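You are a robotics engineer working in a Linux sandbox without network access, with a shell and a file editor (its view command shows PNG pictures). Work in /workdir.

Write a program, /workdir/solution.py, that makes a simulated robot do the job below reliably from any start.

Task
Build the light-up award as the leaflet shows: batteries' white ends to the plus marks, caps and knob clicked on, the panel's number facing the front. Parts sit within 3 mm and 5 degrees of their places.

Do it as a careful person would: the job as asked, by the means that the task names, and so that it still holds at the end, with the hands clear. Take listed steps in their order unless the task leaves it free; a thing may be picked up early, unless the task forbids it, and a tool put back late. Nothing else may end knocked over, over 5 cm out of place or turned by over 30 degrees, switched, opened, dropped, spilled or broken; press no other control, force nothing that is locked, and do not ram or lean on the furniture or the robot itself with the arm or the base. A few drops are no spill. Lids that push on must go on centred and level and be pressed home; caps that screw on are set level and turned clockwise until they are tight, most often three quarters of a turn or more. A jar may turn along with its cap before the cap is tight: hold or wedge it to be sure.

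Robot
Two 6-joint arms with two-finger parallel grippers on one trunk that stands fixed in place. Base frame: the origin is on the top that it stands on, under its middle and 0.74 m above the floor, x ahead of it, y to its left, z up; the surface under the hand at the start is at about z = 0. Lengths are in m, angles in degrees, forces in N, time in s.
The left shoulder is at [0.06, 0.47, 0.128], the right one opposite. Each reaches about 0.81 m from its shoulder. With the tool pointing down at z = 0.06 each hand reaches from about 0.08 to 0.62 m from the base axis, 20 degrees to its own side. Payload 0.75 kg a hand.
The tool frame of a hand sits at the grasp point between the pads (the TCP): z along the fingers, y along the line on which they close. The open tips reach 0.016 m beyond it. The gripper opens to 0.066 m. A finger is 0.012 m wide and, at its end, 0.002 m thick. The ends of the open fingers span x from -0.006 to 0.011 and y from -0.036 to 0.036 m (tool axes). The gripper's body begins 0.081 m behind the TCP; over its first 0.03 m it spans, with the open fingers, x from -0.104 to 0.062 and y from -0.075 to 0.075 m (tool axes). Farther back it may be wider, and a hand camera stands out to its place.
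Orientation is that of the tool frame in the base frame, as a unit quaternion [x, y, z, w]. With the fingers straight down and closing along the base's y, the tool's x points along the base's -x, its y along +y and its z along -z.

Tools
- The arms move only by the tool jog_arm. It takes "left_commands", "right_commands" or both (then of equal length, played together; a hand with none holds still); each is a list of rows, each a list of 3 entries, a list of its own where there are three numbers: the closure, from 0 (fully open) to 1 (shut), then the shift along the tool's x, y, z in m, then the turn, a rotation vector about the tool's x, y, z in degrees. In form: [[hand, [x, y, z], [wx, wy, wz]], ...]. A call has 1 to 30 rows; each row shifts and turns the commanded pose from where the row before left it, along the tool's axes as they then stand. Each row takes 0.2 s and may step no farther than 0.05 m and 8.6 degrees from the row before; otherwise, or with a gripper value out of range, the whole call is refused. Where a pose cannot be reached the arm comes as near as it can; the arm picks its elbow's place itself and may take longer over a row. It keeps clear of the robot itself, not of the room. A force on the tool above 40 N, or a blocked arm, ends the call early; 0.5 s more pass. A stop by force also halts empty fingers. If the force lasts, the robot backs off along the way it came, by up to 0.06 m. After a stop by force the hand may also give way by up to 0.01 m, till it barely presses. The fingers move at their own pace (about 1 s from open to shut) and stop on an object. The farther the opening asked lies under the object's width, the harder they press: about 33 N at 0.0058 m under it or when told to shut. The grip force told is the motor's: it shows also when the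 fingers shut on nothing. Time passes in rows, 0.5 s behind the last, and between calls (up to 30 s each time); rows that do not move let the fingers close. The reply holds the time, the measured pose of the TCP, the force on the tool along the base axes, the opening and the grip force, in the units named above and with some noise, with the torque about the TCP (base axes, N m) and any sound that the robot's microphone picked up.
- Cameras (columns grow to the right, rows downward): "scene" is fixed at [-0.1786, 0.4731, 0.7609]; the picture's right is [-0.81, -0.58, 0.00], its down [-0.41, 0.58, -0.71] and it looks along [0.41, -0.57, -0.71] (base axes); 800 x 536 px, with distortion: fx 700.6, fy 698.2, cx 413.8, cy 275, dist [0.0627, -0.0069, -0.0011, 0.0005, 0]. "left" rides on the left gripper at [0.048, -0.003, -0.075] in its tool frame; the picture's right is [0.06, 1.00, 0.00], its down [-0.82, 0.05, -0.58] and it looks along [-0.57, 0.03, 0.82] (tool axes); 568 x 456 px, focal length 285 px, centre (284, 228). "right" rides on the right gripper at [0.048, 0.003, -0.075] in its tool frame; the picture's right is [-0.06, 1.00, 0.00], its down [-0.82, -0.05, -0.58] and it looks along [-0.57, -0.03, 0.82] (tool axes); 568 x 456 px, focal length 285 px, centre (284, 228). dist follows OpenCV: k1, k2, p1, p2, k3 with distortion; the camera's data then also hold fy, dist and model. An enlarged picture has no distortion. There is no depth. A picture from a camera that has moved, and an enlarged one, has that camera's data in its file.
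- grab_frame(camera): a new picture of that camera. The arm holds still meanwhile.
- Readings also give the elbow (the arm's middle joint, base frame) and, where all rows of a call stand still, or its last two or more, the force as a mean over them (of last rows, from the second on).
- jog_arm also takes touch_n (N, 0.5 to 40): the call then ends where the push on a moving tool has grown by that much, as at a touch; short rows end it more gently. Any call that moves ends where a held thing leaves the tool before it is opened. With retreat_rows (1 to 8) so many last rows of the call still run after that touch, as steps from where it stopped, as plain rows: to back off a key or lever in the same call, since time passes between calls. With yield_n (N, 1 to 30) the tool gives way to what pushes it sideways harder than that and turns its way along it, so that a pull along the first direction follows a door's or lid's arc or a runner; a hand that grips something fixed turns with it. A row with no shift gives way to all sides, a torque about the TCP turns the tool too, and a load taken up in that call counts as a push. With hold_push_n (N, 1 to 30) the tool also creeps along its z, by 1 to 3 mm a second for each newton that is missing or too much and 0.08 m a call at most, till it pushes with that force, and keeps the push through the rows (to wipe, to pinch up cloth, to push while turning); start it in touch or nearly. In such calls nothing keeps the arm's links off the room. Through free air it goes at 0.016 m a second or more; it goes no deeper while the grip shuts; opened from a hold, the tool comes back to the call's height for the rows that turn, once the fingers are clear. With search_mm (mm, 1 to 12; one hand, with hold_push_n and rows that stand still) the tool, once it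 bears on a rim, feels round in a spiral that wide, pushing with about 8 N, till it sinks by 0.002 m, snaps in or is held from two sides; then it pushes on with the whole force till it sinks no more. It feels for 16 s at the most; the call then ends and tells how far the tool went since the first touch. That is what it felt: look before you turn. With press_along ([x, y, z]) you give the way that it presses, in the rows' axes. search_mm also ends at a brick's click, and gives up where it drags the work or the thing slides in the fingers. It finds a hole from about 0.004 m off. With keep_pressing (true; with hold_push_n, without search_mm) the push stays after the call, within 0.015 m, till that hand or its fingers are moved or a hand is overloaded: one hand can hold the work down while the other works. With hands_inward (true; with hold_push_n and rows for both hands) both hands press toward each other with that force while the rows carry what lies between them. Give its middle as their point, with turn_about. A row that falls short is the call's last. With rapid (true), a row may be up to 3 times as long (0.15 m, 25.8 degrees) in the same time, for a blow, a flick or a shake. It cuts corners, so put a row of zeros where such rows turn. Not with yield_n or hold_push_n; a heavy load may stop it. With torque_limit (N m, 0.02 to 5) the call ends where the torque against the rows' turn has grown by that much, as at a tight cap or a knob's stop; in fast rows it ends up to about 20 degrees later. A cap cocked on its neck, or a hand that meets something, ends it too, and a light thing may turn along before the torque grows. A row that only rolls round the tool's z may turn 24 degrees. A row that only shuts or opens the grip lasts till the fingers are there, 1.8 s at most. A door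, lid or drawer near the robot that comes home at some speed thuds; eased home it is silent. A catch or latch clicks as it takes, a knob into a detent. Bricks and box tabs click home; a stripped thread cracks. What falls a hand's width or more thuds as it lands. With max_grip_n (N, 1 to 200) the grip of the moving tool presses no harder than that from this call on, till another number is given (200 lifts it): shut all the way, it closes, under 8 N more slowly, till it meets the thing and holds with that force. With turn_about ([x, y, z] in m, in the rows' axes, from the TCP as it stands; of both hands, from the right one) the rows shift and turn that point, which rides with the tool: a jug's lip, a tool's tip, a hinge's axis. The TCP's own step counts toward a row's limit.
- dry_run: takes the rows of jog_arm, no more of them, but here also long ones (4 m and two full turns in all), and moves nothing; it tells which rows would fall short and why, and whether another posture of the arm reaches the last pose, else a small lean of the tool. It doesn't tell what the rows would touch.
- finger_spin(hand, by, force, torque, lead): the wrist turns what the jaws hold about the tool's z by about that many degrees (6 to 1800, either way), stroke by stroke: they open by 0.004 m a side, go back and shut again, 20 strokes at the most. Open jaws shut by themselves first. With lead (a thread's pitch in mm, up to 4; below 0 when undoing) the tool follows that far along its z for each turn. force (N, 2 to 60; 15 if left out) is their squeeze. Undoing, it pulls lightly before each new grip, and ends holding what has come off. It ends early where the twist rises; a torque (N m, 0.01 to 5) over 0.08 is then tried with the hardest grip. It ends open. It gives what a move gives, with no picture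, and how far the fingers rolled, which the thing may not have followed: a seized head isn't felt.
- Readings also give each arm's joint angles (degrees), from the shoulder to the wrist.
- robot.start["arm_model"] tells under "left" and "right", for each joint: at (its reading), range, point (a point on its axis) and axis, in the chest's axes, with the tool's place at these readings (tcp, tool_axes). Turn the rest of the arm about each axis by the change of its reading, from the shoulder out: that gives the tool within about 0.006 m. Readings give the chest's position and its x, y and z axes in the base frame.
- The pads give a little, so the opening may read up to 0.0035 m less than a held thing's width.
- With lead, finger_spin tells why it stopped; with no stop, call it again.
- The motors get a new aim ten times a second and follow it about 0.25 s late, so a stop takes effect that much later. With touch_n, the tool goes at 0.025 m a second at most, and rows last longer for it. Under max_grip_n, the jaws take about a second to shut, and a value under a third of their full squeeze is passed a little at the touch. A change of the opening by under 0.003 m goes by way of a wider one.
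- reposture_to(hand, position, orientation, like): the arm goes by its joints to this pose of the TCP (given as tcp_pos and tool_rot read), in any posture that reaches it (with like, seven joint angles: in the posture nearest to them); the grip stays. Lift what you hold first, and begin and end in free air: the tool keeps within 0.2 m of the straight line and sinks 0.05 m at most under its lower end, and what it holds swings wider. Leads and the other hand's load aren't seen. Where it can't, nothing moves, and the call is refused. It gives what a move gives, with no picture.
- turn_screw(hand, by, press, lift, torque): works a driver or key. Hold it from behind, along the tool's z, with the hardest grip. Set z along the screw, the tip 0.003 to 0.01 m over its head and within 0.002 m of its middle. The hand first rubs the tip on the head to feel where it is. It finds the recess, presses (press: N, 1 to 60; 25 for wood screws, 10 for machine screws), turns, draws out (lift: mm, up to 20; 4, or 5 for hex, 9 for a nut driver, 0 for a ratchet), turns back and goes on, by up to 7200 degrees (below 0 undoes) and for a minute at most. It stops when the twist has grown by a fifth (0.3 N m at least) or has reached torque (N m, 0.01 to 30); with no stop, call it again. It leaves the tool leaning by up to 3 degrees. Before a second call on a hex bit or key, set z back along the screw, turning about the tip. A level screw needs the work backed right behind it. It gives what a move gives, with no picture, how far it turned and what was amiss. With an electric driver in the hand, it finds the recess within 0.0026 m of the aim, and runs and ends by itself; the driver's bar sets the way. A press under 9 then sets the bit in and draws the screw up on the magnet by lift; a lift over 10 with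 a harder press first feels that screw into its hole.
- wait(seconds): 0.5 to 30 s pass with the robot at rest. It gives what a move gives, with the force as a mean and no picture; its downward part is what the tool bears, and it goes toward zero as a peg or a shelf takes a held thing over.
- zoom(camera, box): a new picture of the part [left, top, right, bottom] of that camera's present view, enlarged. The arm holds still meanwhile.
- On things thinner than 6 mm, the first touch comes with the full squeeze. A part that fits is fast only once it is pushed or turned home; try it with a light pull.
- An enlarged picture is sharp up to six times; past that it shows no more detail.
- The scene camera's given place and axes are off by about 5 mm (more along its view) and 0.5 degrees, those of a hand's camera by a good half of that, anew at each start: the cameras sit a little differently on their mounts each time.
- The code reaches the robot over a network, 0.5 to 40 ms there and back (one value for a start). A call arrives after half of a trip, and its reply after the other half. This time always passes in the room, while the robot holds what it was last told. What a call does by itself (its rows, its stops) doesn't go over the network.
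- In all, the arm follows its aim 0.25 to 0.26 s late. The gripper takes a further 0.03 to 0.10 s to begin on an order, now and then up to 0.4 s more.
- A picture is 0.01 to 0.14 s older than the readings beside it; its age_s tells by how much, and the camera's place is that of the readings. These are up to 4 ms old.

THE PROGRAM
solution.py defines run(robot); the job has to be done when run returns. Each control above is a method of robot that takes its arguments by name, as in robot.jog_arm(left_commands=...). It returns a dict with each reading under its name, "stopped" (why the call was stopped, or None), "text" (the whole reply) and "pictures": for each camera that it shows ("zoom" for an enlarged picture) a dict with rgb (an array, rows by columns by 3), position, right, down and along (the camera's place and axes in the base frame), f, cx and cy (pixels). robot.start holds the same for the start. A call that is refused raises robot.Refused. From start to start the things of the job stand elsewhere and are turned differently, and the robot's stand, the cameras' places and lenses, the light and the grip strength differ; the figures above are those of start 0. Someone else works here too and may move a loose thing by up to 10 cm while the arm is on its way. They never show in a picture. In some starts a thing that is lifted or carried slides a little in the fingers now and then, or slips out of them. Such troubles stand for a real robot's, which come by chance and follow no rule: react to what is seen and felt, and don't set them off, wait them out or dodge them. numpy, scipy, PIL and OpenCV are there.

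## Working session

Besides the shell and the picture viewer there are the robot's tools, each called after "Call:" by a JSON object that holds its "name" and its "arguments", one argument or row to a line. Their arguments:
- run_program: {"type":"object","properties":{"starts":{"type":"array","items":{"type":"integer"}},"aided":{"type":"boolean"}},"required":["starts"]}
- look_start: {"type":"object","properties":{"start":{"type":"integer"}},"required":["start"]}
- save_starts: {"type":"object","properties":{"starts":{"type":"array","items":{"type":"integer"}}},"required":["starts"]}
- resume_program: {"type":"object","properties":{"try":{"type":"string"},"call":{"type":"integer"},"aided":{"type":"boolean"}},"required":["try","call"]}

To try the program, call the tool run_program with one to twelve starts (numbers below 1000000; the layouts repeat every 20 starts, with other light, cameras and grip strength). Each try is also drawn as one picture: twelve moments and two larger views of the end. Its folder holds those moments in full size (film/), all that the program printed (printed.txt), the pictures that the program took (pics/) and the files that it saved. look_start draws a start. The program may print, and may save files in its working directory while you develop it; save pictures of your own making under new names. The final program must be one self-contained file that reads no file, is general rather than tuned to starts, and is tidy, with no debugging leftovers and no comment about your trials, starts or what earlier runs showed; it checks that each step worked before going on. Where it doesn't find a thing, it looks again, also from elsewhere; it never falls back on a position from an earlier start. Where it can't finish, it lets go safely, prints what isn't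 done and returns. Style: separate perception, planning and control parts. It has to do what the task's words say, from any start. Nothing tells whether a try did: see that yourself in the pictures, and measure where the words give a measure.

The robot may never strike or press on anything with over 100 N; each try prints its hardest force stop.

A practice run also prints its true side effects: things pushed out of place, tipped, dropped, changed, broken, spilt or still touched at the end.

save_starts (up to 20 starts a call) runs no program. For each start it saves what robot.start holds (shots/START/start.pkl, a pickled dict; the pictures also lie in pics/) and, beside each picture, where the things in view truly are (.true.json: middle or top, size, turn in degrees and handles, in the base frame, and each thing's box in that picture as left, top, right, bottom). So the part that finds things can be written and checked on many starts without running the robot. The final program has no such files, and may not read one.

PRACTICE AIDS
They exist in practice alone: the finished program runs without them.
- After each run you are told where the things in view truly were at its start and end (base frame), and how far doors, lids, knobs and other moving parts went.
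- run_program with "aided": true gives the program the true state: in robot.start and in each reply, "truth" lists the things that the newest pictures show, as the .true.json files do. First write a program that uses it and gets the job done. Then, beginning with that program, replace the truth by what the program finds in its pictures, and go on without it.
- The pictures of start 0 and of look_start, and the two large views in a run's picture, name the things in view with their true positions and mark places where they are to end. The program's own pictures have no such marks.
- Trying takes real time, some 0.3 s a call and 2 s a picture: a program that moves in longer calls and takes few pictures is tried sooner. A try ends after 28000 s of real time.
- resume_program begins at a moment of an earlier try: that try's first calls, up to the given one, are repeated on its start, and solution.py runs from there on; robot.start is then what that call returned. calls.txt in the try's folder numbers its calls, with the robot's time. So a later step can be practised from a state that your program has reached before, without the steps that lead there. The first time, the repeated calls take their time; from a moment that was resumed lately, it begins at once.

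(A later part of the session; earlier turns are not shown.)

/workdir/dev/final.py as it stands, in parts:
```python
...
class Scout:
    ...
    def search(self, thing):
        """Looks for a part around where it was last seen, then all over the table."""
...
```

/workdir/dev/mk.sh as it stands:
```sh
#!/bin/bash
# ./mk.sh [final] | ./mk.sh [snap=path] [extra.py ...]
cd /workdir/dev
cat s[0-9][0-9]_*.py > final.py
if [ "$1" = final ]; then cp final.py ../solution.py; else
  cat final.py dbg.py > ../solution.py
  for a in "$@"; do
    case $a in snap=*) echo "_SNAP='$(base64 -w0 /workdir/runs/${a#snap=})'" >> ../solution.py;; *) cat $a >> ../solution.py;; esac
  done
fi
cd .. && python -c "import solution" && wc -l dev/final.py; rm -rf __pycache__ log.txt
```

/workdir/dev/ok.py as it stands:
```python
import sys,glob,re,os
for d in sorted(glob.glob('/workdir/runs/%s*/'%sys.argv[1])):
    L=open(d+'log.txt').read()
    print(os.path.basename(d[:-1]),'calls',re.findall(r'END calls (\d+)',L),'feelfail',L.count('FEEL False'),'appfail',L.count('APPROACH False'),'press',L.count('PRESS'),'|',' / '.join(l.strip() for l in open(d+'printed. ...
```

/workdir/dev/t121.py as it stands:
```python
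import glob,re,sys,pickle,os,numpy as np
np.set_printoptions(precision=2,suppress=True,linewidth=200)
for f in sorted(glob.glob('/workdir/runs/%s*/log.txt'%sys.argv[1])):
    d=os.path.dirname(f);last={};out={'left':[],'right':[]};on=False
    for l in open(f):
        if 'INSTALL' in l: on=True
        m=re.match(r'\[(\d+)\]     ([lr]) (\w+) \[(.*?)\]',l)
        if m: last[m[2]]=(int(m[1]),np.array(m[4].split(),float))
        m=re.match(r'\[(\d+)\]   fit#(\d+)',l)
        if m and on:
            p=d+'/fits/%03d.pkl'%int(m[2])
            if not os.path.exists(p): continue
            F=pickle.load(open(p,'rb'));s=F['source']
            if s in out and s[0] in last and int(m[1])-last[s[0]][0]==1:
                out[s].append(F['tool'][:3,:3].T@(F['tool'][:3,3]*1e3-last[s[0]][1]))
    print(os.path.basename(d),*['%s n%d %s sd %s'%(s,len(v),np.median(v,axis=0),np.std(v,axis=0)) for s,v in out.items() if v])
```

```bash
cd /workdir/dev && python ok.py 053 | cut -c1-70; cat > t125.py <<'E'
import glob,re,sys,numpy as np,collections
np.set_printoptions(precision=2,suppress=True,linewidth=200)
def stats(pats):
    S=collections.defaultdict(list);cal=[]
    for f in sorted(sum((glob.glob('/workdir/runs/%s*/log.txt'%p) for p in pats),[])):
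        cur=None;c=None
        for l in open(f):
            m=re.search(r'cal \d+ rms ([\d.]+)',l)
            if m: c=float(m[1])
            m=re.search(r'PICK (?:LED )?(\w+) (left|right) (\w+) tilt',l)
            if m: cur=dict(n=0,f=0,hy=np.nan,miss=np.nan) if m[3]=='final' else None;key=m[2],m[1]
            if cur is None: continue
            m=re.search(r'hold \[(.*)\] up',l)
            if m: cur['hy']=float(m[1].split()[1])
            m=re.search(r'FEEL (\w+) (\d+) \[(.*)\]',l)
            if m:
                cur['n']+=int(m[2]);cur['miss']=np.linalg.norm(np.array(m[3].split(),float)[:2])
            m=re.search(r'APPROACH (\w+)',l)
            if m:
                if m[1]=='True': S[key].append(cur);cur=None
                else: cur['f']+=1
        cal.append(c)
    print(pats,'cal rms %.2f'%np.mean([c for c in cal if c]))
    for k in sorted(S):
        v=S[k];print('  ',k,len(v),'failed approaches',sum(x['f'] for x in v),'feel calls %.1f'%np.mean([x['n'] for x in v]),'miss %.2f'%np.mean([x['miss'] for x in v]),'hold y rms %.2f'%np.sqrt(np.mean([x['hy']**2 for x in v])))
for a in sys.argv[1:]: stats(a.split(','))
E
python t125.py 036,037,038,039,046,047,048,051 053; python t121.py 053 | cut -c1-75
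```

```text
053_start303 calls ['469'] feelfail 0 appfail 0 press 0 | The award is
053_start312 calls ['562'] feelfail 0 appfail 0 press 0 | While fittin
053_start362 calls ['443'] feelfail 0 appfail 0 press 0 | The award is
053_start368 calls ['562'] feelfail 0 appfail 0 press 0 | The award is
053_start369 calls ['490'] feelfail 0 appfail 0 press 0 | The award is
053_start372 calls ['523'] feelfail 0 appfail 0 press 0 | While fittin
053_start373 calls ['473'] feelfail 0 appfail 0 press 0 | While fittin
053_start375 calls ['445'] feelfail 0 appfail 0 press 0 | The award is
['036', '037', '038', '039', '046', '047', '048', '051'] cal rms 1.02
   ('left', 'bar') 42 failed approaches 5 feel calls 8.9 miss 0.76 hold y rms 0.78
   ('left', 'battery') 68 failed approaches 0 feel calls 7.0 miss 0.70 hold y rms 0.67
   ('left', 'cap') 19 failed approaches 6 feel calls 17.5 miss 0.66 hold y rms 0.79
   ('left', 'cover') 3 failed approaches 0 feel calls 16.0 miss 0.99 hold y rms 17.92
   ('left', 'panel') 61 failed approaches 2 feel calls 11.1 miss 0.75 hold y rms nan
   ('right', 'bar') 18 failed approaches 0 feel calls 6.7 miss 0.58 hold y rms 0.53
   ('right', 'battery') 50 failed approaches 0 feel calls 6.3 miss 0.57 hold y rms 0.33
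   ('right', 'cap') 99 failed approaches 0 feel calls 9.1 miss 0.39 hold y rms 0.42
   ('right', 'cover') 56 failed approaches 0 feel calls 8.0 miss 0.49 hold y rms 18.21
   ('right', 'knob') 59 failed approaches 0 feel calls 7.6 miss 0.34 hold y rms 0.45
['053'] cal rms 1.38
   ('left', 'bar') 8 failed approaches 0 feel calls 6.8 miss 0.51 hold y rms 0.82
   ('left', 'battery') 14 failed approaches 0 feel calls 5.9 miss 0.49 hold y rms 0.43
   ('left', 'cap') 6 failed approaches 0 feel calls 10.3 miss 0.40 hold y rms 0.52
   ('left', 'cover') 1 failed approaches 0 feel calls 14.0 miss 0.47 hold y rms 18.63
   ('left', 'panel') 8 failed approaches 0 feel calls 12.5 miss 0.92 hold y rms nan
   ('right', 'battery') 2 failed approaches 0 feel calls 5.5 miss 0.42 hold y rms 0.25
   ('right', 'cap') 10 failed approaches 0 feel calls 8.7 miss 0.46 hold y rms 0.54
   ('right', 'cover') 7 failed approaches 0 feel calls 5.6 miss 0.32 hold y rms 18.43
   ('right', 'knob') 8 failed approaches 0 feel calls 8.0 miss 0.32 hold y rms 0.66
053_start303 left n29 [0.06 0.02 0.05] sd [0.16 0.16 0.15] right n59 [-0.01
053_start312 left n33 [0.   0.04 0.01] sd [0.1  0.18 0.16] right n72 [ 0.03
053_start362 left n15 [ 0.05  0.05 -0.  ] sd [0.09 0.11 0.12] right n73 [0.
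053_start368 left n33 [-0.03 -0.06 -0.02] sd [27.57 17.15 19.7 ] right n66 
053_start369 left n44 [-0.02 -0.07  0.11] sd [0.18 0.18 0.1 ] right n46 [ 0
053_start372 left n31 [ 0.06 -0.05 -0.04] sd [8.07 4.43 0.11] right n66 [ 0
053_start373 left n29 [-0.    0.01  0.01] sd [0.14 0.12 0.18] right n60 [ 0
053_start375 left n22 [ 0.08  0.05 -0.02] sd [0.09 0.14 0.13] right n68 [-0
```

```bash
cd /workdir/dev && for r in ../runs/051_* ../runs/053_* ../runs/046_start252 ../runs/046_start268 ../runs/046_start223; do echo $(basename $r) $(grep " cal " $r/log.txt | sed 's/\[[0-9]*\] cal //' | tr '\n' '|'); done; sed -n 23,125p s25_cal.py; sed -n 62,121p s50_crew.py
```

```text
051_start303 3 rms 0.73 [254.34 -2.54 15. ]|5 rms 0.73 [255.99 1.03 15. ]|10 rms 0.69 [255.93 1.4 15. ]|12 rms 0.92 [261.61 -1.36 15. ]|17 rms 0.93 [262.06 -2.43 15. ]|
051_start312 5 rms 0.94 [303.24 98.52 15. ]|7 rms 1.00 [303.93 99.44 15. ]|12 rms 0.91 [303.71 100.36 15. ]|14 rms 0.96 [303.5 100.48 15. ]|19 rms 1.02 [302.93 100.35 15. ]|
053_start303 3 rms 0.72 [253.32 -4.04 15. ]|5 rms 0.74 [255.78 1.78 15. ]|10 rms 0.77 [255.65 2.13 15. ]|12 rms 0.87 [261.39 -0.65 15. ]|17 rms 0.89 [261.98 -1.65 15. ]|
053_start312 5 rms 0.90 [302.82 98.47 15. ]|7 rms 0.97 [303.25 99.2 15. ]|12 rms 0.90 [303.39 100.76 15. ]|14 rms 1.07 [303.92 100.12 15. ]|19 rms 1.15 [303.51 99.7 15. ]|
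053_start362 3 rms 0.84 [249.89 -0.87 15. ]|5 rms 3.05 [258.66 0.69 15. ]|10 rms 3.75 [256.93 -0.14 15. ]|12 rms 3.52 [258.81 -1.04 15. ]|17 rms 3.11 [258.07 -0.97 15. ]|
053_start368 5 rms 0.53 [355.96 2.68 15. ]|7 rms 0.63 [357.02 4.69 15. ]|12 rms 0.61 [357.14 5.69 15. ]|14 rms 0.67 [357.92 5. 15. ]|19 rms 0.96 [358.92 3.2 15. ]|
053_start369 5 rms 0.88 [356.4 108.99 15. ]|7 rms 0.96 [356.52 105.38 15. ]|12 rms 1.08 [356.8 102.88 15. ]|14 rms 1.12 [357.82 102.7 15. ]|19 rms 1.27 [358. 104.95 15. ]|
053_start372 4 rms 0.48 [299.49 96.4 15. ]|6 rms 0.75 [300.3 102.71 15. ]|11 rms 0.70 [300.7 102.79 15. ]|13 rms 0.87 [302.39 101.8 15. ]|18 rms 1.10 [303.07 99.92 15. ]|
053_start373 5 rms 1.01 [305.09 97.47 15. ]|7 rms 1.13 [304.39 98.01 15. ]|12 rms 2.53 [306.35 107.83 15. ]|14 rms 2.04 [307.52 104.76 15. ]|19 rms 1.69 [309.51 101.37 15. ]|
053_start375 3 rms 0.56 [256.16 -6.04 15. ]|5 rms 0.74 [258.36 -4.03 15. ]|10 rms 0.75 [258.47 -3.91 15. ]|12 rms 0.82 [259.1 -3.96 15. ]|17 rms 0.84 [258.4 -3.4 15. ]|
046_start252 5 rms 0.86 [303.34 99.08 15. ]|7 rms 0.88 [302.79 100.1 15. ]|12 rms 0.82 [303.14 100.67 15. ]|14 rms 0.92 [302.61 100.57 15. ]|19 rms 0.97 [302.9 99.75 15. ]|
046_start268 5 rms 0.57 [357.3 2.82 15. ]|7 rms 0.64 [358.03 5.05 15. ]|12 rms 0.61 [358.68 4.51 15. ]|14 rms 0.61 [358.55 4.48 15. ]|19 rms 0.96 [358.66 3.47 15. ]|
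046_start223 3 rms 0.67 [253.94 -4.07 15. ]|5 rms 0.80 [256.98 1.41 15. ]|10 rms 0.74 [256.94 1.48 15. ]|12 rms 0.76 [261.56 -0.56 15. ]|17 rms 0.80 [261.83 -1.23 15. ]|
def whitener(information, shift, tilt):
    """Scales a pose error to standard deviations, given a fit's information and a floor of doubt."""
    return np.linalg.cholesky(np.linalg.inv(np.linalg.inv(information) + np.linalg.inv(looseness(shift, tilt)))).T


def sight_fingers(views):
    """The camera's pose on the tool as the open fingers show it, and the whitener of its error."""
    both = Shape()
    both.edges = np.vstack([finger.edges + np.r_[place[:3, 3], np.zeros(11)]
                            for finger, place in fingers_at(np.eye(4), views[0].opening)])
    mount = views[0].arm.mount
    plain = [View(view.rgb, mount, view.focal, view.centre) for view in views]
    starts = [pose(np.array([x, y, 0]) * MM) for x in (-4, 0, 4) for y in (-4, 0, 4)]
    trust = looseness(4 * MM, 0.4 * DEG)
    best = max((fit_shape(plain[::2], both, start, np.eye(4), trust, reaches=(12, 8, 6, 4, 3)) for start in starts),
               key=lambda fit: fit.support)
    fit = fit_shape(plain, both, best.place, np.eye(4), trust, reaches=(3, 2, 2))
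    return inverse(fit.place) @ mount, whitener(fit.information, 0.4 * MM, 0.3 * DEG)


class Calibration:
    """Solves for both arms' joint offsets and camera mounts, and for the base's place, from sightings of the base."""

    DOUBT = np.r_[[2 * DEG] * 6, [3 * MM] * 3, [0.3 * DEG] * 3]
    BASE_DOUBT = np.array([0.05, 0.05, 10 * DEG])

    def __init__(self, arms, base):
        self.arms, self.given_mounts = arms, [arm.mount.copy() for arm in arms]
        self.first_guess = pose([*base[:2, 3], BOARD_TOP], rot_z(heading(base[:3, 0])))
        self.base = self.first_guess
        self.sightings, self.fingers = [], {}
        self.unknowns = np.zeros(27)

    def sight(self, view, guess):
        """Adds a view, if it shows the base near a guessed pose."""
        if view.share_shown(apply(guess, BASE.edges[:, :3])) < 0.45:
            return
        ray = unit(guess[:3, 3] - view.eye)
        guesses = [pose(guess[:3, 3] + ray * depth, turn(ray * roll * DEG) @ guess[:3, :3])
                   for roll in (0, -3, 3, -6, 6) for depth in (0, -0.012, 0.012)]
        fit = match_shape([view], BASE, guesses, 0.04, looseness(0.03, 6 * DEG))
        if fit.support > 0.72 and fit.sought > 300:
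            self.sightings.append((self.arms.index(view.arm), view.reading, inverse(view.camera) @ fit.place,
                                   whitener(fit.information, 0.4 * MM, 0.08 * DEG)))

    def count(self, arm):
        return sum(self.arms[sighting[0]] is arm for sighting in self.sightings)

    def unpack(self, unknowns):
        x, y, yaw = unknowns[24:] * self.BASE_DOUBT
        values = unknowns[:24].reshape(2, 12) * self.DOUBT
        mounts = [stepped(np.eye(4), value[6:]) @ given for value, given in zip(values, self.given_mounts)]
        return values[:, :6], mounts, self.first_guess @ pose([x, y, 0], rot_z(yaw))

    def errors(self, unknowns):
        offsets, mounts, base = self.unpack(unknowns)
        errors = [unknowns]
        for index, reading, seen, scale in self.sightings:
            camera = self.arms[index].tool(reading + offsets[index]) @ mounts[index]
            errors.append(scale @ step_between(camera @ seen, base))
        for arm, (mount, scale) in self.fingers.items():
            errors.append(scale @ step_between(np.eye(4), mount @ inverse(mounts[self.arms.index(arm)])))
        return np.concatenate(errors)

    def solve(self):
        for loss in ('linear', 'cauchy'):
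            self.unknowns = least_squares(self.errors, self.unknowns, loss=loss, f_scale=3, max_nfev=6).x
        offsets, mounts, self.base = self.unpack(self.unknowns)
        for arm, offset, mount in zip(self.arms, offsets, mounts):
            arm.offsets, arm.mount = offset, mount
class Scout:
    """Calibrates the arms and finds the things."""

    LED_GLOW = 0.015
    BAR_RESTS = (AS_IT_IS, BAR_ON_ITS_SIDE, HALF_TURN @ BAR_ON_ITS_SIDE, BAR_UPSIDE_DOWN)       # the likeliest first

    def __init__(self, crew):
        self.crew, self.bench = crew, crew.bench
        self.chance = np.random.default_rng(0)
        self.best_read = np.array([0.5, 0.0])       # the panel's number as facing the front (likelier), and the back

    def survey(self):
        for hand in self.crew.hands:
            self.crew.park(hand)
        tours = [self.crew.tour(hand, survey_poses(hand.arm)) for hand in self.crew.hands]
        for hand, views in zip(self.crew.hands, tours):
            self.bench.casts[hand.side] = colour_cast(views)
        calibration = self.calibrate_roughly(tours)
        views = tours[0] + tours[1]
        self.place_fixtures(views)
        for hand in self.crew.hands[::-1]:
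            for count in (2, 5, 3, 3):
                if calibration.count(hand.arm) < 6 or count in (2, 5):
                    for view in self.look_over(hand, self.bench.base.place[:3, 3], count):
                        calibration.sight(view, calibration.base)
                        views.append(view)
                    calibration.solve()
        self.bench.base.place = calibration.base
        self.place_fixtures(views)
        self.place_parts(self.bench.parts, Chart(self.bench, views))

    def look_over(self, hand, target, count):
        return self.crew.tour(hand, varied_poses(hand.arm, target, self.chance), count)

    def calibrate_roughly(self, tours):
        for _ in range(3):
            fits = [Chart(self.bench, views).find(BASE_KIND) for views in tours]
            if any(fits):
                break
            for hand, views in zip(self.crew.hands, tours):
                views += self.look_over(hand, self.chance.uniform([0.2, -0.15, 0], [0.4, 0.15, 0]), 4)
        else:
            raise Setback('the base is not to be seen')
        best = max(filter(None, fits), key=lambda fit: fit.support * fit.sought)
        calibration = Calibration(self.crew.arms, best.place)
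        for fit, views in zip(fits, tours):
            calibration.fingers[views[0].arm] = sight_fingers(views)
            for view in views:
                calibration.sight(view, (fit or best).place)
        calibration.solve()
        self.bench.base.place = calibration.base
        return calibration

    def place_fixtures(self, views):
        for view in views:
            view.repose()
        self.bench.leaflet.place = None
        for thing in (self.bench.leaflet, *self.bench.of_kind(PANEL)):
            self.place(thing, Chart(self.bench, views))
```

```bash
cd /workdir/dev && for r in ../runs/03[4-9]_* ../runs/04[678]_*; do echo -n "$(basename $r | sed 's/_start/:/')=$(grep " cal " $r/log.txt | tail -1 | awk '{print $5}') "; done; echo; sed -n 1,45p ../runs/053_start362/log.txt | cut -c1-120 | grep -v "follow"; ls ../runs/053_start362/pics | head -60 | grep png | tr '\n' ' '
```

```text
034:172=1.07 034:173=3.12 034:174=0.89 034:175=2.48 034:176=1.01 034:177=1.04 034:178=0.78 034:179=0.97 034:180=1.01 034:181=0.94 034:182=0.88 034:183=0.96 035:182= 036:183=0.97 036:184=1.01 036:185=0.84 036:186=0.82 036:187=0.82 036:188=1.09 036:189=1.32 036:190=0.75 036:191=0.97 036:192=1.18 036:193=1.60 036:194=0.73 037:183=0.94 037:186=0.78 037:191=0.96 037:195=0.99 037:196=1.09 037:197=1.06 037:198=0.86 037:199=0.83 037:200=1.06 037:201=0.91 037:202=0.93 037:203=0.96 038:204=1.05 038:209=1.30 039:205=0.83 039:206=0.77 039:207=0.71 039:208=1.02 039:210=0.76 039:211=0.96 039:212=0.98 039:213=1.42 039:214=0.84 039:215=0.90 039:216=1.14 039:217=1.05 046:218=0.83 046:219=0.84 046:220=1.18 046:221=0.89 046:222=3.06 046:223=0.80 046:224=0.95 046:225=0.86 046:227=0.78 046:246=0.76 046:252=0.97 046:268=0.96 047:229=1.27 047:230=0.90 047:233=1.55 047:234=0.79 047:236=1.11 047:239=0.77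 048:240=1.01 048:253=1.53 
[5]     l open_to [266.  473.5 283. ] b -9.2 w 66.0
[7] NEWKEY taken 
[25]     r open_to [ 264.4 -471.3  282.6] b -7.8 w 66.0
[41] cal 3 rms 0.84 [249.89  -0.87  15.  ]
[43]     r open_to [ 161. -180.  297.] b -6.2 w 66.0
[47] cal 5 rms 3.05 [258.66   0.69  15.  ]
[49]     r open_to [247.9 -33.1 180.4] b -2.5 w 66.0
[60] cal 10 rms 3.75 [256.93  -0.14  15.  ]
[64]     l open_to [272.1 470.7 283.7] b -9.1 w 66.0
[68] cal 12 rms 3.52 [258.81  -1.04  15.  ]
000_left.png 000_right.png 000_scene.png 010_left.png 012_left.png 014_left.png 017_left.png 019_left.png 022_left.png 024_left.png 027_left.png 035_right.png 037_right.png 039_right.png 042_right.png 044_right.png 047_right.png 049_right.png 051_right.png 057_right.png 059_right.png 065_right.png 067_right.png 070_right.png 072_right.png 076_right.png 085_left.png 087_left.png 092_left.png 095_left.png 
```

```bash
cd /workdir/dev && ./mk.sh final && python lint.py; md5sum ../solution.py; diff final_29d6.py ../solution.py; cat ../runs/0*/printed.txt | grep -i "left the tool" | sed 's/, the .* arm.*//' | sort | uniq -c
```

```text
2479 dev/final.py
unused def run 2472
7e2e1fbe5c3af557236fe13695ff8a0f  ../solution.py
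1575a1576
>         self.discords = []                      # between the pictures' data and the readings
1618,1619c1619
<         self.reading = self.arm.refined(self.reading, camera_pose(picture) @ inverse(self.given_mount),
<                                         looseness(0.01 * MM, 0.005 * DEG))
---
>         self.reading = self.arm.refined(self.reading, self.tool_under(picture), looseness(0.01 * MM, 0.005 * DEG))
1620a1621,1629
> 
>     def tool_under(self, picture):
>         """The tool's pose by a picture's data. They are fresher and finer than the readings, but off them by steady
>         amounts along the base's axes and along the camera's, which are worked out from all pictures so far."""
>         camera = camera_pose(picture)
>         axes = np.c_[np.eye(6), np.kron(np.eye(2), camera[:3, :3])]
>         self.discords.append((axes, difference(camera, self.arm.tool(self.reading) @ self.given_mount)))
>         steady = axes @ np.linalg.lstsq(*map(np.concatenate, zip(*self.discords)), rcond=1e-6)[0]
>         return pose(camera[:3, 3] + steady[:3], turn(steady[3:]) @ camera[:3, :3]) @ inverse(self.given_mount)
     13 While fitting the LED bar
      3 While fitting the battery
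     12 While fitting the cap
      2 While fitting the cover
```

Call:
{"name": "run_program", "arguments": {
  "starts": [400,401,402,403,404,405,406,407,408,409,410,411]
}}

```text
start 400: the program ran to its end; ended at 794 s after 472 calls; force stops 0; side effects: none; picture: runs/054_start400/film.png
truly, at the start (base frame, m): led bar middle [0.349, -0.019, 0.023], turned -111.0 degrees; slotted cover middle [0.308, -0.314, 0.033], turned 93.0 degrees; engraved panel middle [0.392, 0.25, 0.082], turned -90.0 degrees; teal battery middle [0.351, 0.218, 0.022], turned -109.0 degrees; teal battery middle [0.253, 0.266, 0.022], turned 111.0 degrees; dome cap middle [0.199, -0.165, 0.022], turned 152.0 degrees; dome cap middle [0.192, -0.24, 0.022], turned -90.0 degrees; dimmer knob middle [0.206, -0.292, 0.023], turned -56.0 degrees; light base middle [0.257, 0.0, 0.038], turned -90.0 degrees; light kit board middle [0.277, 0.0, 0.019], turned -90.0 degrees; light-up award leaflet middle [0.569, -0.022, 0.133], turned -92.0 degrees
truly, at the end (base frame, m): led bar middle [0.276, 0.0, 0.029], turned -90.0 degrees; slotted cover middle [0.258, 0.001, 0.054], turned -90.0 degrees; engraved panel middle [0.276, 0.001, 0.104], turned -90.0 degrees; teal battery middle [0.24, 0.028, 0.032], turned -90.0 degrees; dome cap middle [0.276, 0.082, 0.058], turned 0.0 degrees; dome cap middle [0.276, -0.08, 0.058], turned -45.0 degrees; dimmer knob middle [0.23, -0.08, 0.06], turned -39.0 degrees
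The award is built.

start 401: the program ran to its end; ended at 670 s after 429 calls; force stops 0; side effects: none; picture: runs/054_start401/film.png
truly, at the start (base frame, m): led bar middle [0.284, 0.208, 0.023], turned -129.0 degrees; slotted cover middle [0.433, -0.433, 0.032], turned -142.0 degrees; engraved panel middle [0.492, 0.15, 0.082], turned -90.0 degrees; teal battery middle [0.185, 0.113, 0.007], turned -52.0 degrees; teal battery middle [0.18, -0.191, 0.007], turned 64.0 degrees; dome cap middle [0.278, -0.276, 0.022], turned 111.0 degrees; dome cap middle [0.292, -0.34, 0.022], turned -90.0 degrees; dimmer knob middle [0.292, -0.41, 0.023], turned -90.0 degrees; light base middle [0.357, -0.1, 0.038], turned -90.0 degrees; light kit board middle [0.377, -0.1, 0.019], turned -90.0 degrees; light-up award leaflet middle [0.664, -0.113, 0.133], turned -90.0 degrees
truly, at the end (base frame, m): led bar middle [0.376, -0.1, 0.029], turned 90.0 degrees; slotted cover middle [0.359, -0.1, 0.054], turned -90.0 degrees; engraved panel middle [0.377, -0.101, 0.104], turned -90.0 degrees; teal battery middle [0.34, -0.072, 0.032], turned -90.0 degrees; dome cap middle [0.376, -0.019, 0.058], turned -25.0 degrees; dome cap middle [0.376, -0.181, 0.058], turned -43.0 degrees; dimmer knob middle [0.33, -0.181, 0.06], turned -61.0 degrees
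The award is built.

start 402: the program ran to its end; ended at 865 s after 505 calls; force stops 0; side effects: none; picture: runs/054_start402/film.png
truly, at the start (base frame, m): led bar middle [0.298, 0.159, 0.023], turned -42.0 degrees; slotted cover middle [0.329, -0.319, 0.033], turned -147.0 degrees; engraved panel middle [0.392, 0.25, 0.082], turned -90.0 degrees; teal battery middle [0.405, 0.126, 0.022], turned 28.0 degrees; teal battery middle [0.145, -0.113, 0.022], turned 164.0 degrees; dome cap middle [0.192, -0.18, 0.022], turned -90.0 degrees; dome cap middle [0.191, -0.256, 0.022], turned 91.0 degrees; light base middle [0.257, 0.0, 0.038], turned -90.0 degrees; light kit board middle [0.277, 0.0, 0.019], turned -90.0 degrees; light-up award leaflet middle [0.558, 0.019, 0.133], turned -91.0 degrees
truly, at the end (base frame, m): led bar middle [0.274, -0.001, 0.029], turned -90.0 degrees; slotted cover middle [0.256, -0.001, 0.054], turned -90.0 degrees; engraved panel middle [0.275, -0.002, 0.104], turned -90.0 degrees; teal battery middle [0.239, 0.027, 0.032], turned -90.0 degrees; dome cap middle [0.275, -0.082, 0.058], turned -75.0 degrees; dome cap middle [0.274, 0.08, 0.058], turned -16.0 degrees; dimmer knob middle [0.229, -0.082, 0.06], turned -77.0 degrees
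While fitting the battery, it is no longer where it was seen.
While fitting the cap, it does not lie quite as it was seen.
The award is built.

start 403: the program ran to its end; ended at 801 s after 462 calls; force stops 0; side effects: none; picture: runs/054_start403/film.png
truly, at the start (base frame, m): led bar middle [0.365, 0.065, 0.023], turned 83.0 degrees; slotted cover middle [0.338, -0.319, 0.033], turned 30.0 degrees; engraved panel middle [0.392, 0.25, 0.082], turned -90.0 degrees; teal battery middle [0.134, -0.048, 0.022], turned -6.0 degrees; teal battery middle [0.175, 0.259, 0.022], turned 68.0 degrees; dome cap middle [0.174, -0.09, 0.022], turned 68.0 degrees; dome cap middle [0.192, -0.24, 0.022], turned -90.0 degrees; dimmer knob middle [0.192, -0.31, 0.023], turned -90.0 degrees; light base middle [0.257, 0.0, 0.038], turned -90.0 degrees; light kit board middle [0.277, 0.0, 0.019], turned -90.0 degrees; light-up award leaflet middle [0.558, 0.0, 0.133], turned -90.0 degrees
truly, at the end (base frame, m): led bar middle [0.274, 0.0, 0.029], turned 90.0 degrees; slotted cover middle [0.257, 0.0, 0.054], turned -90.0 degrees; engraved panel middle [0.275, -0.001, 0.104], turned -90.0 degrees; dome cap middle [0.275, 0.082, 0.058], turned -12.0 degrees; dome cap middle [0.274, -0.08, 0.058], turned -41.0 degrees; dimmer knob middle [0.228, -0.08, 0.06], turned 40.0 degrees
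The award is built.

start 404: the program ran to its end; ended at 816 s after 480 calls; force stops 0; side effects: none; picture: runs/054_start404/film.png
truly, at the start (base frame, m): led bar middle [0.346, -0.079, 0.023], turned 82.0 degrees; slotted cover middle [0.352, -0.323, 0.033], turned 73.0 degrees; engraved panel middle [0.392, 0.25, 0.082], turned -90.0 degrees; teal battery middle [0.473, 0.279, 0.007], turned -70.0 degrees; teal battery middle [0.365, 0.091, 0.022], turned 161.0 degrees; dome cap middle [0.191, -0.141, 0.022], turned -69.0 degrees; dome cap middle [0.201, -0.228, 0.022], turned 51.0 degrees; dimmer knob middle [0.192, -0.31, 0.023], turned -90.0 degrees; light base middle [0.257, 0.0, 0.038], turned -90.0 degrees; light kit board middle [0.277, 0.0, 0.019], turned -90.0 degrees; light-up award leaflet middle [0.563, -0.048, 0.133], turned -92.0 degrees
truly, at the end (base frame, m): led bar middle [0.275, 0.001, 0.029], turned 90.0 degrees; slotted cover middle [0.258, 0.002, 0.054], turned -90.0 degrees; engraved panel middle [0.276, 0.001, 0.104], turned -90.0 degrees; teal battery middle [0.239, 0.029, 0.032], turned -90.0 degrees; dome cap middle [0.275, 0.082, 0.058], turned 124.0 degrees; dome cap middle [0.275, -0.08, 0.058], turned 104.0 degrees; dimmer knob middle [0.229, -0.08, 0.06], turned -77.0 degrees
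The award is built.

start 405: the program ran to its end; ended at 948 s after 536 calls; force stops 0; side effects: none; picture: runs/054_start405/film.png
truly, at the start (base frame, m): led bar middle [0.188, 0.309, 0.023], turned 6.0 degrees; slotted cover middle [0.368, -0.271, 0.034], turned 57.0 degrees; engraved panel middle [0.392, 0.25, 0.082], turned -90.0 degrees; teal battery middle [0.212, -0.131, 0.022], turned 162.0 degrees; teal battery middle [0.182, 0.112, 0.022], turned 98.0 degrees; dome cap middle [0.192, -0.18, 0.022], turned -90.0 degrees; dome cap middle [0.204, -0.226, 0.022], turned -99.0 degrees; dimmer knob middle [0.208, -0.263, 0.023], turned 81.0 degrees
truly, at the end (base frame, m): led bar middle [0.276, 0.0, 0.029], turned -90.0 degrees; slotted cover middle [0.258, 0.002, 0.054], turned -90.0 degrees; engraved panel middle [0.276, 0.001, 0.104], turned -90.0 degrees; teal battery middle [0.24, 0.028, 0.032], turned -90.0 degrees; teal battery middle [0.24, -0.027, 0.032], turned -90.0 degrees; dome cap middle [0.276, 0.082, 0.058], turned 165.0 degrees; dome cap middle [0.276, -0.08, 0.058], turned -55.0 degrees; dimmer knob middle [0.23, -0.08, 0.06], turned 24.0 degrees
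While fitting the LED bar, the LED bar does not sit in the fingers as it should.
The award is built.

start 406: the program ran to its end; ended at 876 s after 510 calls; force stops 0; side effects: none; picture: runs/054_start406/film.png
truly, at the start (base frame, m): led bar middle [0.574, 0.209, 0.007], turned 77.0 degrees; slotted cover middle [0.432, -0.386, 0.034], turned 139.0 degrees; engraved panel middle [0.492, 0.15, 0.082], turned -90.0 degrees; teal battery middle [0.263, -0.087, 0.022], turned 162.0 degrees; teal battery middle [0.397, 0.174, 0.022], turned -139.0 degrees; dome cap middle [0.277, -0.164, 0.022], turned 89.0 degrees; dome cap middle [0.292, -0.34, 0.022], turned -90.0 degrees; dimmer knob middle [0.292, -0.41, 0.023], turned -90.0 degrees; light base middle [0.357, -0.1, 0.038], turned -90.0 degrees; light kit board middle [0.377, -0.1, 0.019], turned -90.0 degrees; light-up award leaflet middle [0.661, -0.088, 0.133], turned -92.0 degrees
truly, at the end (base frame, m): led bar middle [0.376, -0.101, 0.029], turned -90.0 degrees; slotted cover middle [0.359, -0.101, 0.054], turned -90.0 degrees; engraved panel middle [0.376, -0.101, 0.104], turned -90.0 degrees; teal battery middle [0.34, -0.073, 0.032], turned -90.0 degrees; dome cap middle [0.376, -0.019, 0.058], turned -17.0 degrees; dome cap middle [0.376, -0.181, 0.058], turned 164.0 degrees; dimmer knob middle [0.33, -0.181, 0.06], turned -60.0 degrees
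The award is built.

start 407: the program ran to its end; ended at 797 s after 466 calls; force stops 0; side effects: none; picture: runs/054_start407/film.png
truly, at the start (base frame, m): led bar middle [0.343, 0.172, 0.023], turned -96.0 degrees; slotted cover middle [0.31, -0.226, 0.034], turned 89.0 degrees; engraved panel middle [0.392, 0.25, 0.082], turned -90.0 degrees; teal battery middle [0.227, 0.291, 0.022], turned 49.0 degrees; teal battery middle [0.426, 0.131, 0.022], turned -132.0 degrees; dome cap middle [0.193, -0.207, 0.022], turned 105.0 degrees; dome cap middle [0.192, -0.24, 0.022], turned -90.0 degrees; dimmer knob middle [0.192, -0.31, 0.023], turned -90.0 degrees; light base middle [0.257, 0.0, 0.038], turned -90.0 degrees; light kit board middle [0.277, 0.0, 0.019], turned -90.0 degrees; light-up award leaflet middle [0.577, 0.018, 0.133], turned -92.0 degrees
truly, at the end (base frame, m): led bar middle [0.275, 0.001, 0.029], turned 90.0 degrees; slotted cover middle [0.256, 0.002, 0.054], turned -90.0 degrees; engraved panel middle [0.274, 0.002, 0.104], turned -90.0 degrees; teal battery middle [0.239, 0.029, 0.032], turned -90.0 degrees; teal battery middle [0.239, -0.026, 0.032], turned -90.0 degrees; dome cap middle [0.275, -0.08, 0.058], turned 105.0 degrees; dome cap middle [0.275, 0.082, 0.058], turned 122.0 degrees; dimmer knob middle [0.229, -0.08, 0.06], turned -77.0 degrees
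While fitting the cap, it does not lie quite as it was seen.
The award is built.

start 408: the program ran to its end; ended at 872 s after 511 calls; force stops 0; side effects: none; picture: runs/054_start408/film.png
truly, at the start (base frame, m): led bar middle [0.184, 0.238, 0.007], turned 67.0 degrees; slotted cover middle [0.428, -0.315, 0.033], turned -127.0 degrees; engraved panel middle [0.492, 0.25, 0.082], turned -90.0 degrees; teal battery middle [0.535, 0.143, 0.022], turned 11.0 degrees; teal battery middle [0.231, 0.136, 0.022], turned -164.0 degrees; dome cap middle [0.279, -0.098, 0.022], turned -100.0 degrees; dome cap middle [0.292, -0.24, 0.022], turned -90.0 degrees; dimmer knob middle [0.292, -0.31, 0.023], turned -90.0 degrees; light base middle [0.357, 0.0, 0.038], turned -90.0 degrees; light kit board middle [0.377, 0.0, 0.019], turned -90.0 degrees; light-up award leaflet middle [0.675, 0.038, 0.133], turned -91.0 degrees
truly, at the end (base frame, m): led bar middle [0.375, 0.0, 0.029], turned 90.0 degrees; slotted cover middle [0.357, 0.0, 0.054], turned -90.0 degrees; engraved panel middle [0.375, 0.001, 0.104], turned -90.0 degrees; dome cap middle [0.375, 0.081, 0.058], turned -177.0 degrees; dome cap middle [0.375, -0.081, 0.058], turned 144.0 degrees; dimmer knob middle [0.329, -0.081, 0.06], turned 172.0 degrees
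While fitting the LED bar, it does not lie quite as it was seen.
The award is built.

start 409: the program ran to its end; ended at 804 s after 493 calls; force stops 0; side effects: none; picture: runs/054_start409/film.png
truly, at the start (base frame, m): led bar middle [0.427, 0.41, 0.023], turned 48.0 degrees; slotted cover middle [0.451, -0.119, 0.034], turned 94.0 degrees; engraved panel middle [0.492, 0.35, 0.082], turned -90.0 degrees; teal battery middle [0.22, 0.246, 0.022], turned -14.0 degrees; teal battery middle [0.155, 0.274, 0.007], turned -73.0 degrees; dome cap middle [0.285, -0.034, 0.022], turned -119.0 degrees; dome cap middle [0.304, -0.085, 0.022], turned 82.0 degrees; dimmer knob middle [0.304, -0.22, 0.023], turned 149.0 degrees; light base middle [0.357, 0.1, 0.038], turned -90.0 degrees; light kit board middle [0.377, 0.1, 0.019], turned -90.0 degrees
truly, at the end (base frame, m): led bar middle [0.375, 0.101, 0.029], turned -90.0 degrees; slotted cover middle [0.358, 0.101, 0.054], turned -90.0 degrees; engraved panel middle [0.376, 0.101, 0.104], turned -90.0 degrees; dome cap middle [0.375, 0.182, 0.058], turned 90.0 degrees; dome cap middle [0.375, 0.02, 0.058], turned -175.0 degrees; dimmer knob middle [0.329, 0.02, 0.06], turned 10.0 degrees
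The award is built.

start 410: the program ran to its end; ended at 755 s after 466 calls; force stops 0; side effects: none; picture: runs/054_start410/film.png
truly, at the start (base frame, m): led bar middle [0.422, 0.203, 0.023], turned 113.0 degrees; slotted cover middle [0.465, -0.316, 0.034], turned -91.0 degrees; engraved panel middle [0.492, 0.15, 0.082], turned -90.0 degrees; teal battery middle [0.476, 0.029, 0.022], turned 24.0 degrees; teal battery middle [0.254, -0.141, 0.022], turned -68.0 degrees; dome cap middle [0.279, -0.278, 0.022], turned -172.0 degrees; dome cap middle [0.292, -0.34, 0.022], turned -90.0 degrees; dimmer knob middle [0.292, -0.41, 0.023], turned -90.0 degrees; light base middle [0.357, -0.1, 0.038], turned -90.0 degrees; light kit board middle [0.377, -0.1, 0.019], turned -90.0 degrees; light-up award leaflet middle [0.66, -0.09, 0.133], turned -89.0 degrees
truly, at the end (base frame, m): led bar middle [0.376, -0.1, 0.029], turned 90.0 degrees; slotted cover middle [0.358, -0.099, 0.054], turned -90.0 degrees; engraved panel middle [0.375, -0.1, 0.104], turned -90.0 degrees; teal battery middle [0.34, -0.073, 0.032], turned -90.0 degrees; dome cap middle [0.375, -0.019, 0.058], turned 57.0 degrees; dome cap middle [0.376, -0.181, 0.058], turned -33.0 degrees; dimmer knob middle [0.33, -0.181, 0.06], turned -71.0 degrees
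While fitting the knob, it is no longer where it was seen.
The award is built.

start 411: the program ran to its end; ended at 580 s after 287 calls; force stops 0; side effects: none; picture: runs/054_start411/film.png
truly, at the start (base frame, m): led bar middle [0.234, 0.174, 0.023], turned -46.0 degrees; slotted cover middle [0.379, -0.443, 0.031], turned 84.0 degrees; engraved panel middle [0.492, 0.15, 0.082], turned -90.0 degrees; teal battery middle [0.517, -0.048, 0.022], turned -40.0 degrees; teal battery middle [0.489, 0.02, 0.022], turned 5.0 degrees; dome cap middle [0.273, -0.202, 0.022], turned -74.0 degrees; dome cap middle [0.284, -0.249, 0.022], turned -62.0 degrees; dimmer knob middle [0.284, -0.365, 0.023], turned 70.0 degrees; light base middle [0.357, -0.1, 0.038], turned -90.0 degrees; light kit board middle [0.377, -0.1, 0.019], turned -90.0 degrees; light-up award leaflet middle [0.667, -0.054, 0.133], turned -87.0 degrees
truly, at the end (base frame, m): led bar middle [0.375, -0.1, 0.029], turned 90.0 degrees; slotted cover middle [0.355, -0.11, 0.071], turned -93.0 degrees; engraved panel middle [0.492, 0.15, 0.082], turned -90.0 degrees; dome cap middle [0.273, -0.202, 0.022], turned -74.0 degrees; dome cap middle [0.284, -0.249, 0.022], turned -62.0 degrees; dimmer knob middle [0.284, -0.365, 0.023], turned 70.0 degrees
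While fitting the cover, the right arm stopped: stopped in row 8 (right hand): the held thing left the tool; the commanded pose is now the measured one.
While fitting the cover, the base is not where it should be.
While fitting the cover, the base is not where it should be.
While fitting the cover, the base is not where it should be.
While fitting the cover, the base is not where it should be.
While fitting the cover, the base is not where it should be.
While fitting the cover, the base is not where it should be.
While fitting the cover, the base is not where it should be.
While fitting the cover, the base is not where it should be.
While fitting the cover, the base is not where it should be.
While fitting the cover, the base is not where it should be.
While fitting the cover, the base is not where it should be.
Giving up: fitting the cover did not work.
Not built in: cover, cap, cap, knob, panel.
```

View /workdir/runs/054_start411/film.png

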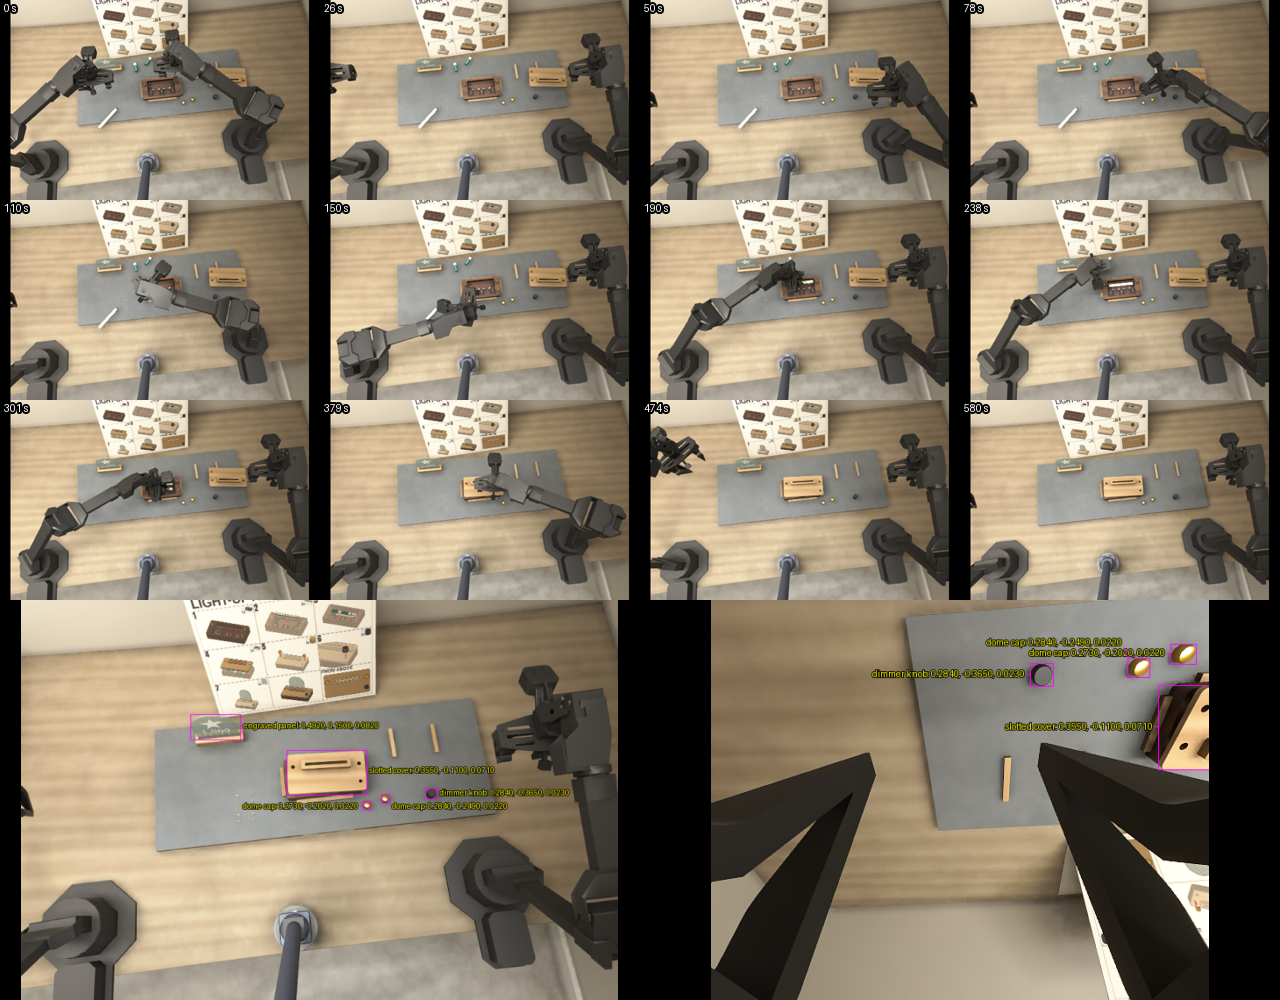

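```bash
cd /workdir/dev && sed -n 122,200p s50_crew.py; ls ../runs/054_start411/pics | grep png | tail -42 | tr '\n' ' '; sed -n 225,262p ../runs/054_start411/calls.txt | tr '\n' '|'
```

```text
    def place(self, thing, chart):
        if thing.kind is PANEL:         # it is clear, and is found by its stand
            stand = self.bench.base.place @ at(*STAND_SPOT)
            fit = chart.confirm(STAND, stand)
            thing.place = self.read_number(stand, chart.views)
        else:
            taken = [other for other in self.bench.of_kind(thing.kind) if other is not thing and other.sure]
            fit = chart.find(ROD if thing.kind is BAR else thing.kind, taken)
            if fit:
                thing.place = self.bench.grounded(thing.kind, fit.place)
        thing.sure = fit is not None

    def place_parts(self, parts, chart):
        for thing in parts:
            self.place(thing, chart)
        for thing in parts:
            if thing.kind is BAR and thing.sure:
                self.find_leds(thing, chart.best_views(ROD, thing.place, 5))

    def search(self, thing):
        """Looks for a part around where it was last seen, then all over the table."""
        if thing.place is not None:
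            last = thing.place[:3, 3]
            views = self.look_over(self.crew.nearest_first(last)[0], last, 4)
            self.place_parts([thing], Chart(self.bench, views, (last[:2] - 0.2, last[:2] + 0.2), least_merit=0.18))
        if not thing.sure:
            self.review()
        if not thing.sure:
            raise Setback(f'the {thing.kind.name} is not to be seen')

    def review(self):
        """Looks all over the table again, from a little elsewhere, and finds all loose parts anew."""
        views = []
        for hand in self.crew.hands:
            aside = self.chance.uniform([-0.03, -0.04, 0], [0.03, 0.04, 0.03])
            views += self.crew.tour(hand, [shifted(tool, aside) for tool in survey_poses(hand.arm)])
        loose = [thing for thing in self.bench.parts if thing.seat is None]
        for thing in loose:
            thing.sure = False
        self.place_parts(loose, Chart(self.bench, views))

    def read_number(self, stand, views):
        """The panel's pose in its stand, that way round in which its number has been read best."""
        ways = stand, stand @ HALF_TURN
        for view in views:
            self.best_read = np.maximum(self.best_read, [legibility(view, way) for way in ways])
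        return ways[self.best_read.argmax()]

    def find_leds(self, bar, views):
        """Finds out which way up the bar lies: by the face that shows its LEDs, or else by those that show none."""
        glows, bar.sure = np.full(len(self.BAR_RESTS), math.nan), False
        for view in itertools.chain(views, self.looks_around(bar)):
            fit = measure([view], ROD.shape, bar.place, 12 * MM, looseness([0.01, 0.01, 0.0005], 1 * DEG))
            if fit.support > 0.45:
                glows = np.fmax(glows, [led_glow(view, fit.place @ rest) for rest in self.BAR_RESTS])
            if (glows > self.LED_GLOW).any():
                break
        likeliest = np.where(np.isnan(glows), 0.7 * self.LED_GLOW, glows).argmax()
        bar.place, bar.sure = bar.place @ self.BAR_RESTS[likeliest], True

    def looks_around(self, bar):
        """Close pictures of the bar's top and of both its sides, as far as a hand can get them."""
        points, across = apply(bar.place, BAR.skin), heading(bar.place[:3, 0])
        for side, dips in ((0, (45, 55, 35)), (180, (45, 55, 35)), (90, (80, 70))):
            azimuths = across + (side + np.array([0, -20, 20, -35, 35])) * DEG
            for hand in self.crew.nearest_first(bar.place[:3, 3]):
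                self.crew.park(hand.partner)
                if self.crew.view_from(hand, points, self.bench.placed(but=[bar]), azimuths, np.array(dips) * DEG,
                                       (0.2, 0.27)):
                    yield hand.look_at(points, 0.025)
                    break
107_zoom.png 115_left.png 119_left.png 120_left.png 122_left.png 123_left.png 129_left.png 130_left.png 148_left.png 154_zoom.png 162_zoom.png 167_zoom.png 168_left.png 172_zoom.png 173_left.png 189_left.png 193_zoom.png 200_zoom.png 201_zoom.png 203_zoom.png 204_left.png 211_zoom.png 212_left.png 229_left.png 236_right.png 240_zoom.png 249_right.png 258_right.png 260_right.png 262_right.png 264_right.png 267_right.png 271_right.png 278_left.png 281_left.png 288_right.png 294_left.png 301_right.png 308_left.png 315_right.png 321_left.png 328_right.png 225 386.5 s jog_arm|226 386.5 s grab_frame|227 392.4 s jog_arm|228 392.4 s grab_frame|229 396.8 s jog_arm|230 397.7 s jog_arm|231 397.7 s grab_frame|232 399.3 s jog_arm|233 400.2 s jog_arm|234 400.2 s grab_frame|235 407.2 s jog_arm|236 408.9 s jog_arm|237 415.4 s jog_arm|238 420.4 s jog_arm|239 422.3 s jog_arm|240 422.3 s grab_frame|241 423.9 s jog_arm|242 424.8 s jog_arm|243 424.8 s grab_frame|244 431.8 s jog_arm|245 436.5 s jog_arm|246 443.1 s jog_arm|247 445.0 s jog_arm|248 445.9 s jog_arm|249 445.9 s grab_frame|250 452.9 s jog_arm|251 454.6 s jog_arm|252 461.2 s jog_arm|253 466.1 s jog_arm|254 467.0 s jog_arm|255 467.0 s grab_frame|256 474.1 s jog_arm|257 478.8 s jog_arm|258 485.3 s jog_arm|259 487.0 s jog_arm|260 487.9 s jog_arm|261 487.9 s grab_frame|262 495.0 s jog_arm|
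```

```bash
cd /workdir/dev && cat s32_grasp.py; ls x_*.py
```

```text
# ======================================================================================================================
# Planning: which hand takes a part, and how
# ======================================================================================================================

HOVER = 0.04                    # the height above a grasp from which the hand looks at a part
SIGHTING_HEIGHT = 0.025         # the height above a seat's rim from which a held part is measured against it
DETOUR_COST = 2.0

# Start and goal are poses of the part; a handling that is not final ends at a stop on the board.
Handling = collections.namedtuple('Handling', 'arm grip start goal cost final', defaults=[False])


def rolled(tool):
    """Whether one finger stands above the other."""
    return abs(tool[2, 1]) > 0.7


def strain(mover, tool):
    """How awkward it is to come down to a tool pose, and to get away from it; infinite where it cannot be done."""
    way = [raised(tool, height) for height in (0, 4 * MM, HOVER / 2, HOVER + 0.01)]
    way += [tool @ pose([0, 0, -HOVER - 0.01])] * int(rolled(tool))
    postures = [mover.arm.reach(stage, 2 * DEG) for stage in way]
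    if any(joints is None for joints in postures) or mover.clearance(postures[0], 1 * MM) < 1 * MM:
        return math.inf
    gap = HORIZON
    for joints in postures[1:]:
        gap = mover.clearance(joints, gap)
    return (3.5 * MM / max(gap, 1e-6)) ** 4 + (6 * DEG / min(mover.arm.leeway(joints) for joints in postures)) ** 2


def easiest(mover, places, tool):
    """The least strain with which the tool can take a pose on a part at one of some places, and that place."""
    return min(((strain(mover, place @ tool), place) for place in places), key=lambda option: option[0],
               default=(math.inf, None))


def plan_handling(arms, obstacles, grips, starts, goals, bound=20.0):
    """The easiest way to bring a part from one of some poses to one of some others in one go, or None.
    The arms come each with a surcharge for using it."""
    best = None
    for grip, arm in itertools.product(grips, arms):
        cost = grip.cost + arms[arm]
        if cost >= bound:
            continue
        taking, start = easiest(Mover(arm, obstacles, grip.taking), starts, grip.closing)
        if cost + taking < bound:
            leaving, goal = easiest(Mover(arm, obstacles, grip.leaving), goals, grip.holding)
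            if cost + taking + leaving < bound:
                bound = cost + taking + leaving
                best = Handling(arm, grip, start, goal, bound)
    return best


def free_spots(bench, thing, count):
    """Frames on the board, at various yaws, where a thing could lie with room around it; near to the base first."""
    around = Obstacles(bench.solids(but=[thing]), above=BOARD_TOP + 1 * MM)
    grid = sorted(itertools.product((-105, -55, 0, 55, 105), range(-300, 301, 50)), key=lambda spot: math.hypot(*spot))
    centres = [bench.base.place @ at(*spot) for spot in grid]
    roomy = [centre for centre in centres if around.gap(raised(centre, 3 * MM)[None, :3, 3]) > 0.03]
    spots = [centre @ yaw for centre in roomy for yaw in ANY_YAW[::3]]
    skins = [apply(spot @ thing.kind.rests[0], thing.kind.skin) for spot in spots]
    return [spot for spot, skin in zip(spots, skins)
            if around.gap(skin) > 0.015 and bench.ground(skin[:, :2]).all()][:count]


def plan_toppling(arms, bench, thing):
    """A handling that takes a fallen part and sets it down elsewhere, rolled past its tipping point."""
    kind, solids = thing.kind, bench.solids(but=[thing])
    spots = [spot for spot in free_spots(bench, thing, 160) if np.linalg.norm((spot - thing.place)[:2, 3]) > 0.04]
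    fall = max(kind.falls, key=lambda fall: fall.rest[2, :3] @ thing.place[2, :3])
    starts = [thing.place @ twin for twin in kind.twins]
    poses = [raised(tipped, 4 * MM - apply(tipped, kind.skin)[:, 2].min()) for tipped in fall.tipped]
    handlings = (plan_handling(arms, obstacles, fall.grips, starts, [spot @ tipped for spot in spots], bound=30.0)
                 for obstacles in (Obstacles(solids, [(TRUNK, AS_IT_IS)]), Obstacles(solids)) for tipped in poses)
    return next(filter(None, handlings), None)


def plan_way(arms, bench, thing, seat):
    """The first handling on a part's easiest way to a seat, or None."""
    kind, obstacles = thing.kind, Obstacles(bench.solids(but=[thing]))
    if kind.falls and fallen(thing.place):
        return plan_toppling(arms, bench, thing)

    def between(start, goal, bound):
        return plan_handling(arms, obstacles, kind.grips, [start @ twin for twin in kind.twins],
                             [goal @ twin for twin in kind.twins], bound)

    direct = between(thing.place, seat, 20.0)
    best, bound = (direct._replace(final=True), direct.cost) if direct else (None, 20.0)
    for spot in free_spots(bench, thing, 80) if kind is not PANEL else ():
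        stop = spot @ kind.rests[0]
        onward = between(stop, seat, min(bound - DETOUR_COST - 1, 3 + max(arms.values())))
        first = onward and between(thing.place, stop, bound - DETOUR_COST - onward.cost)
        if first:
            best = first._replace(cost=first.cost + onward.cost + DETOUR_COST)
            bound = best.cost - 0.2
    return best
x_near.py
```

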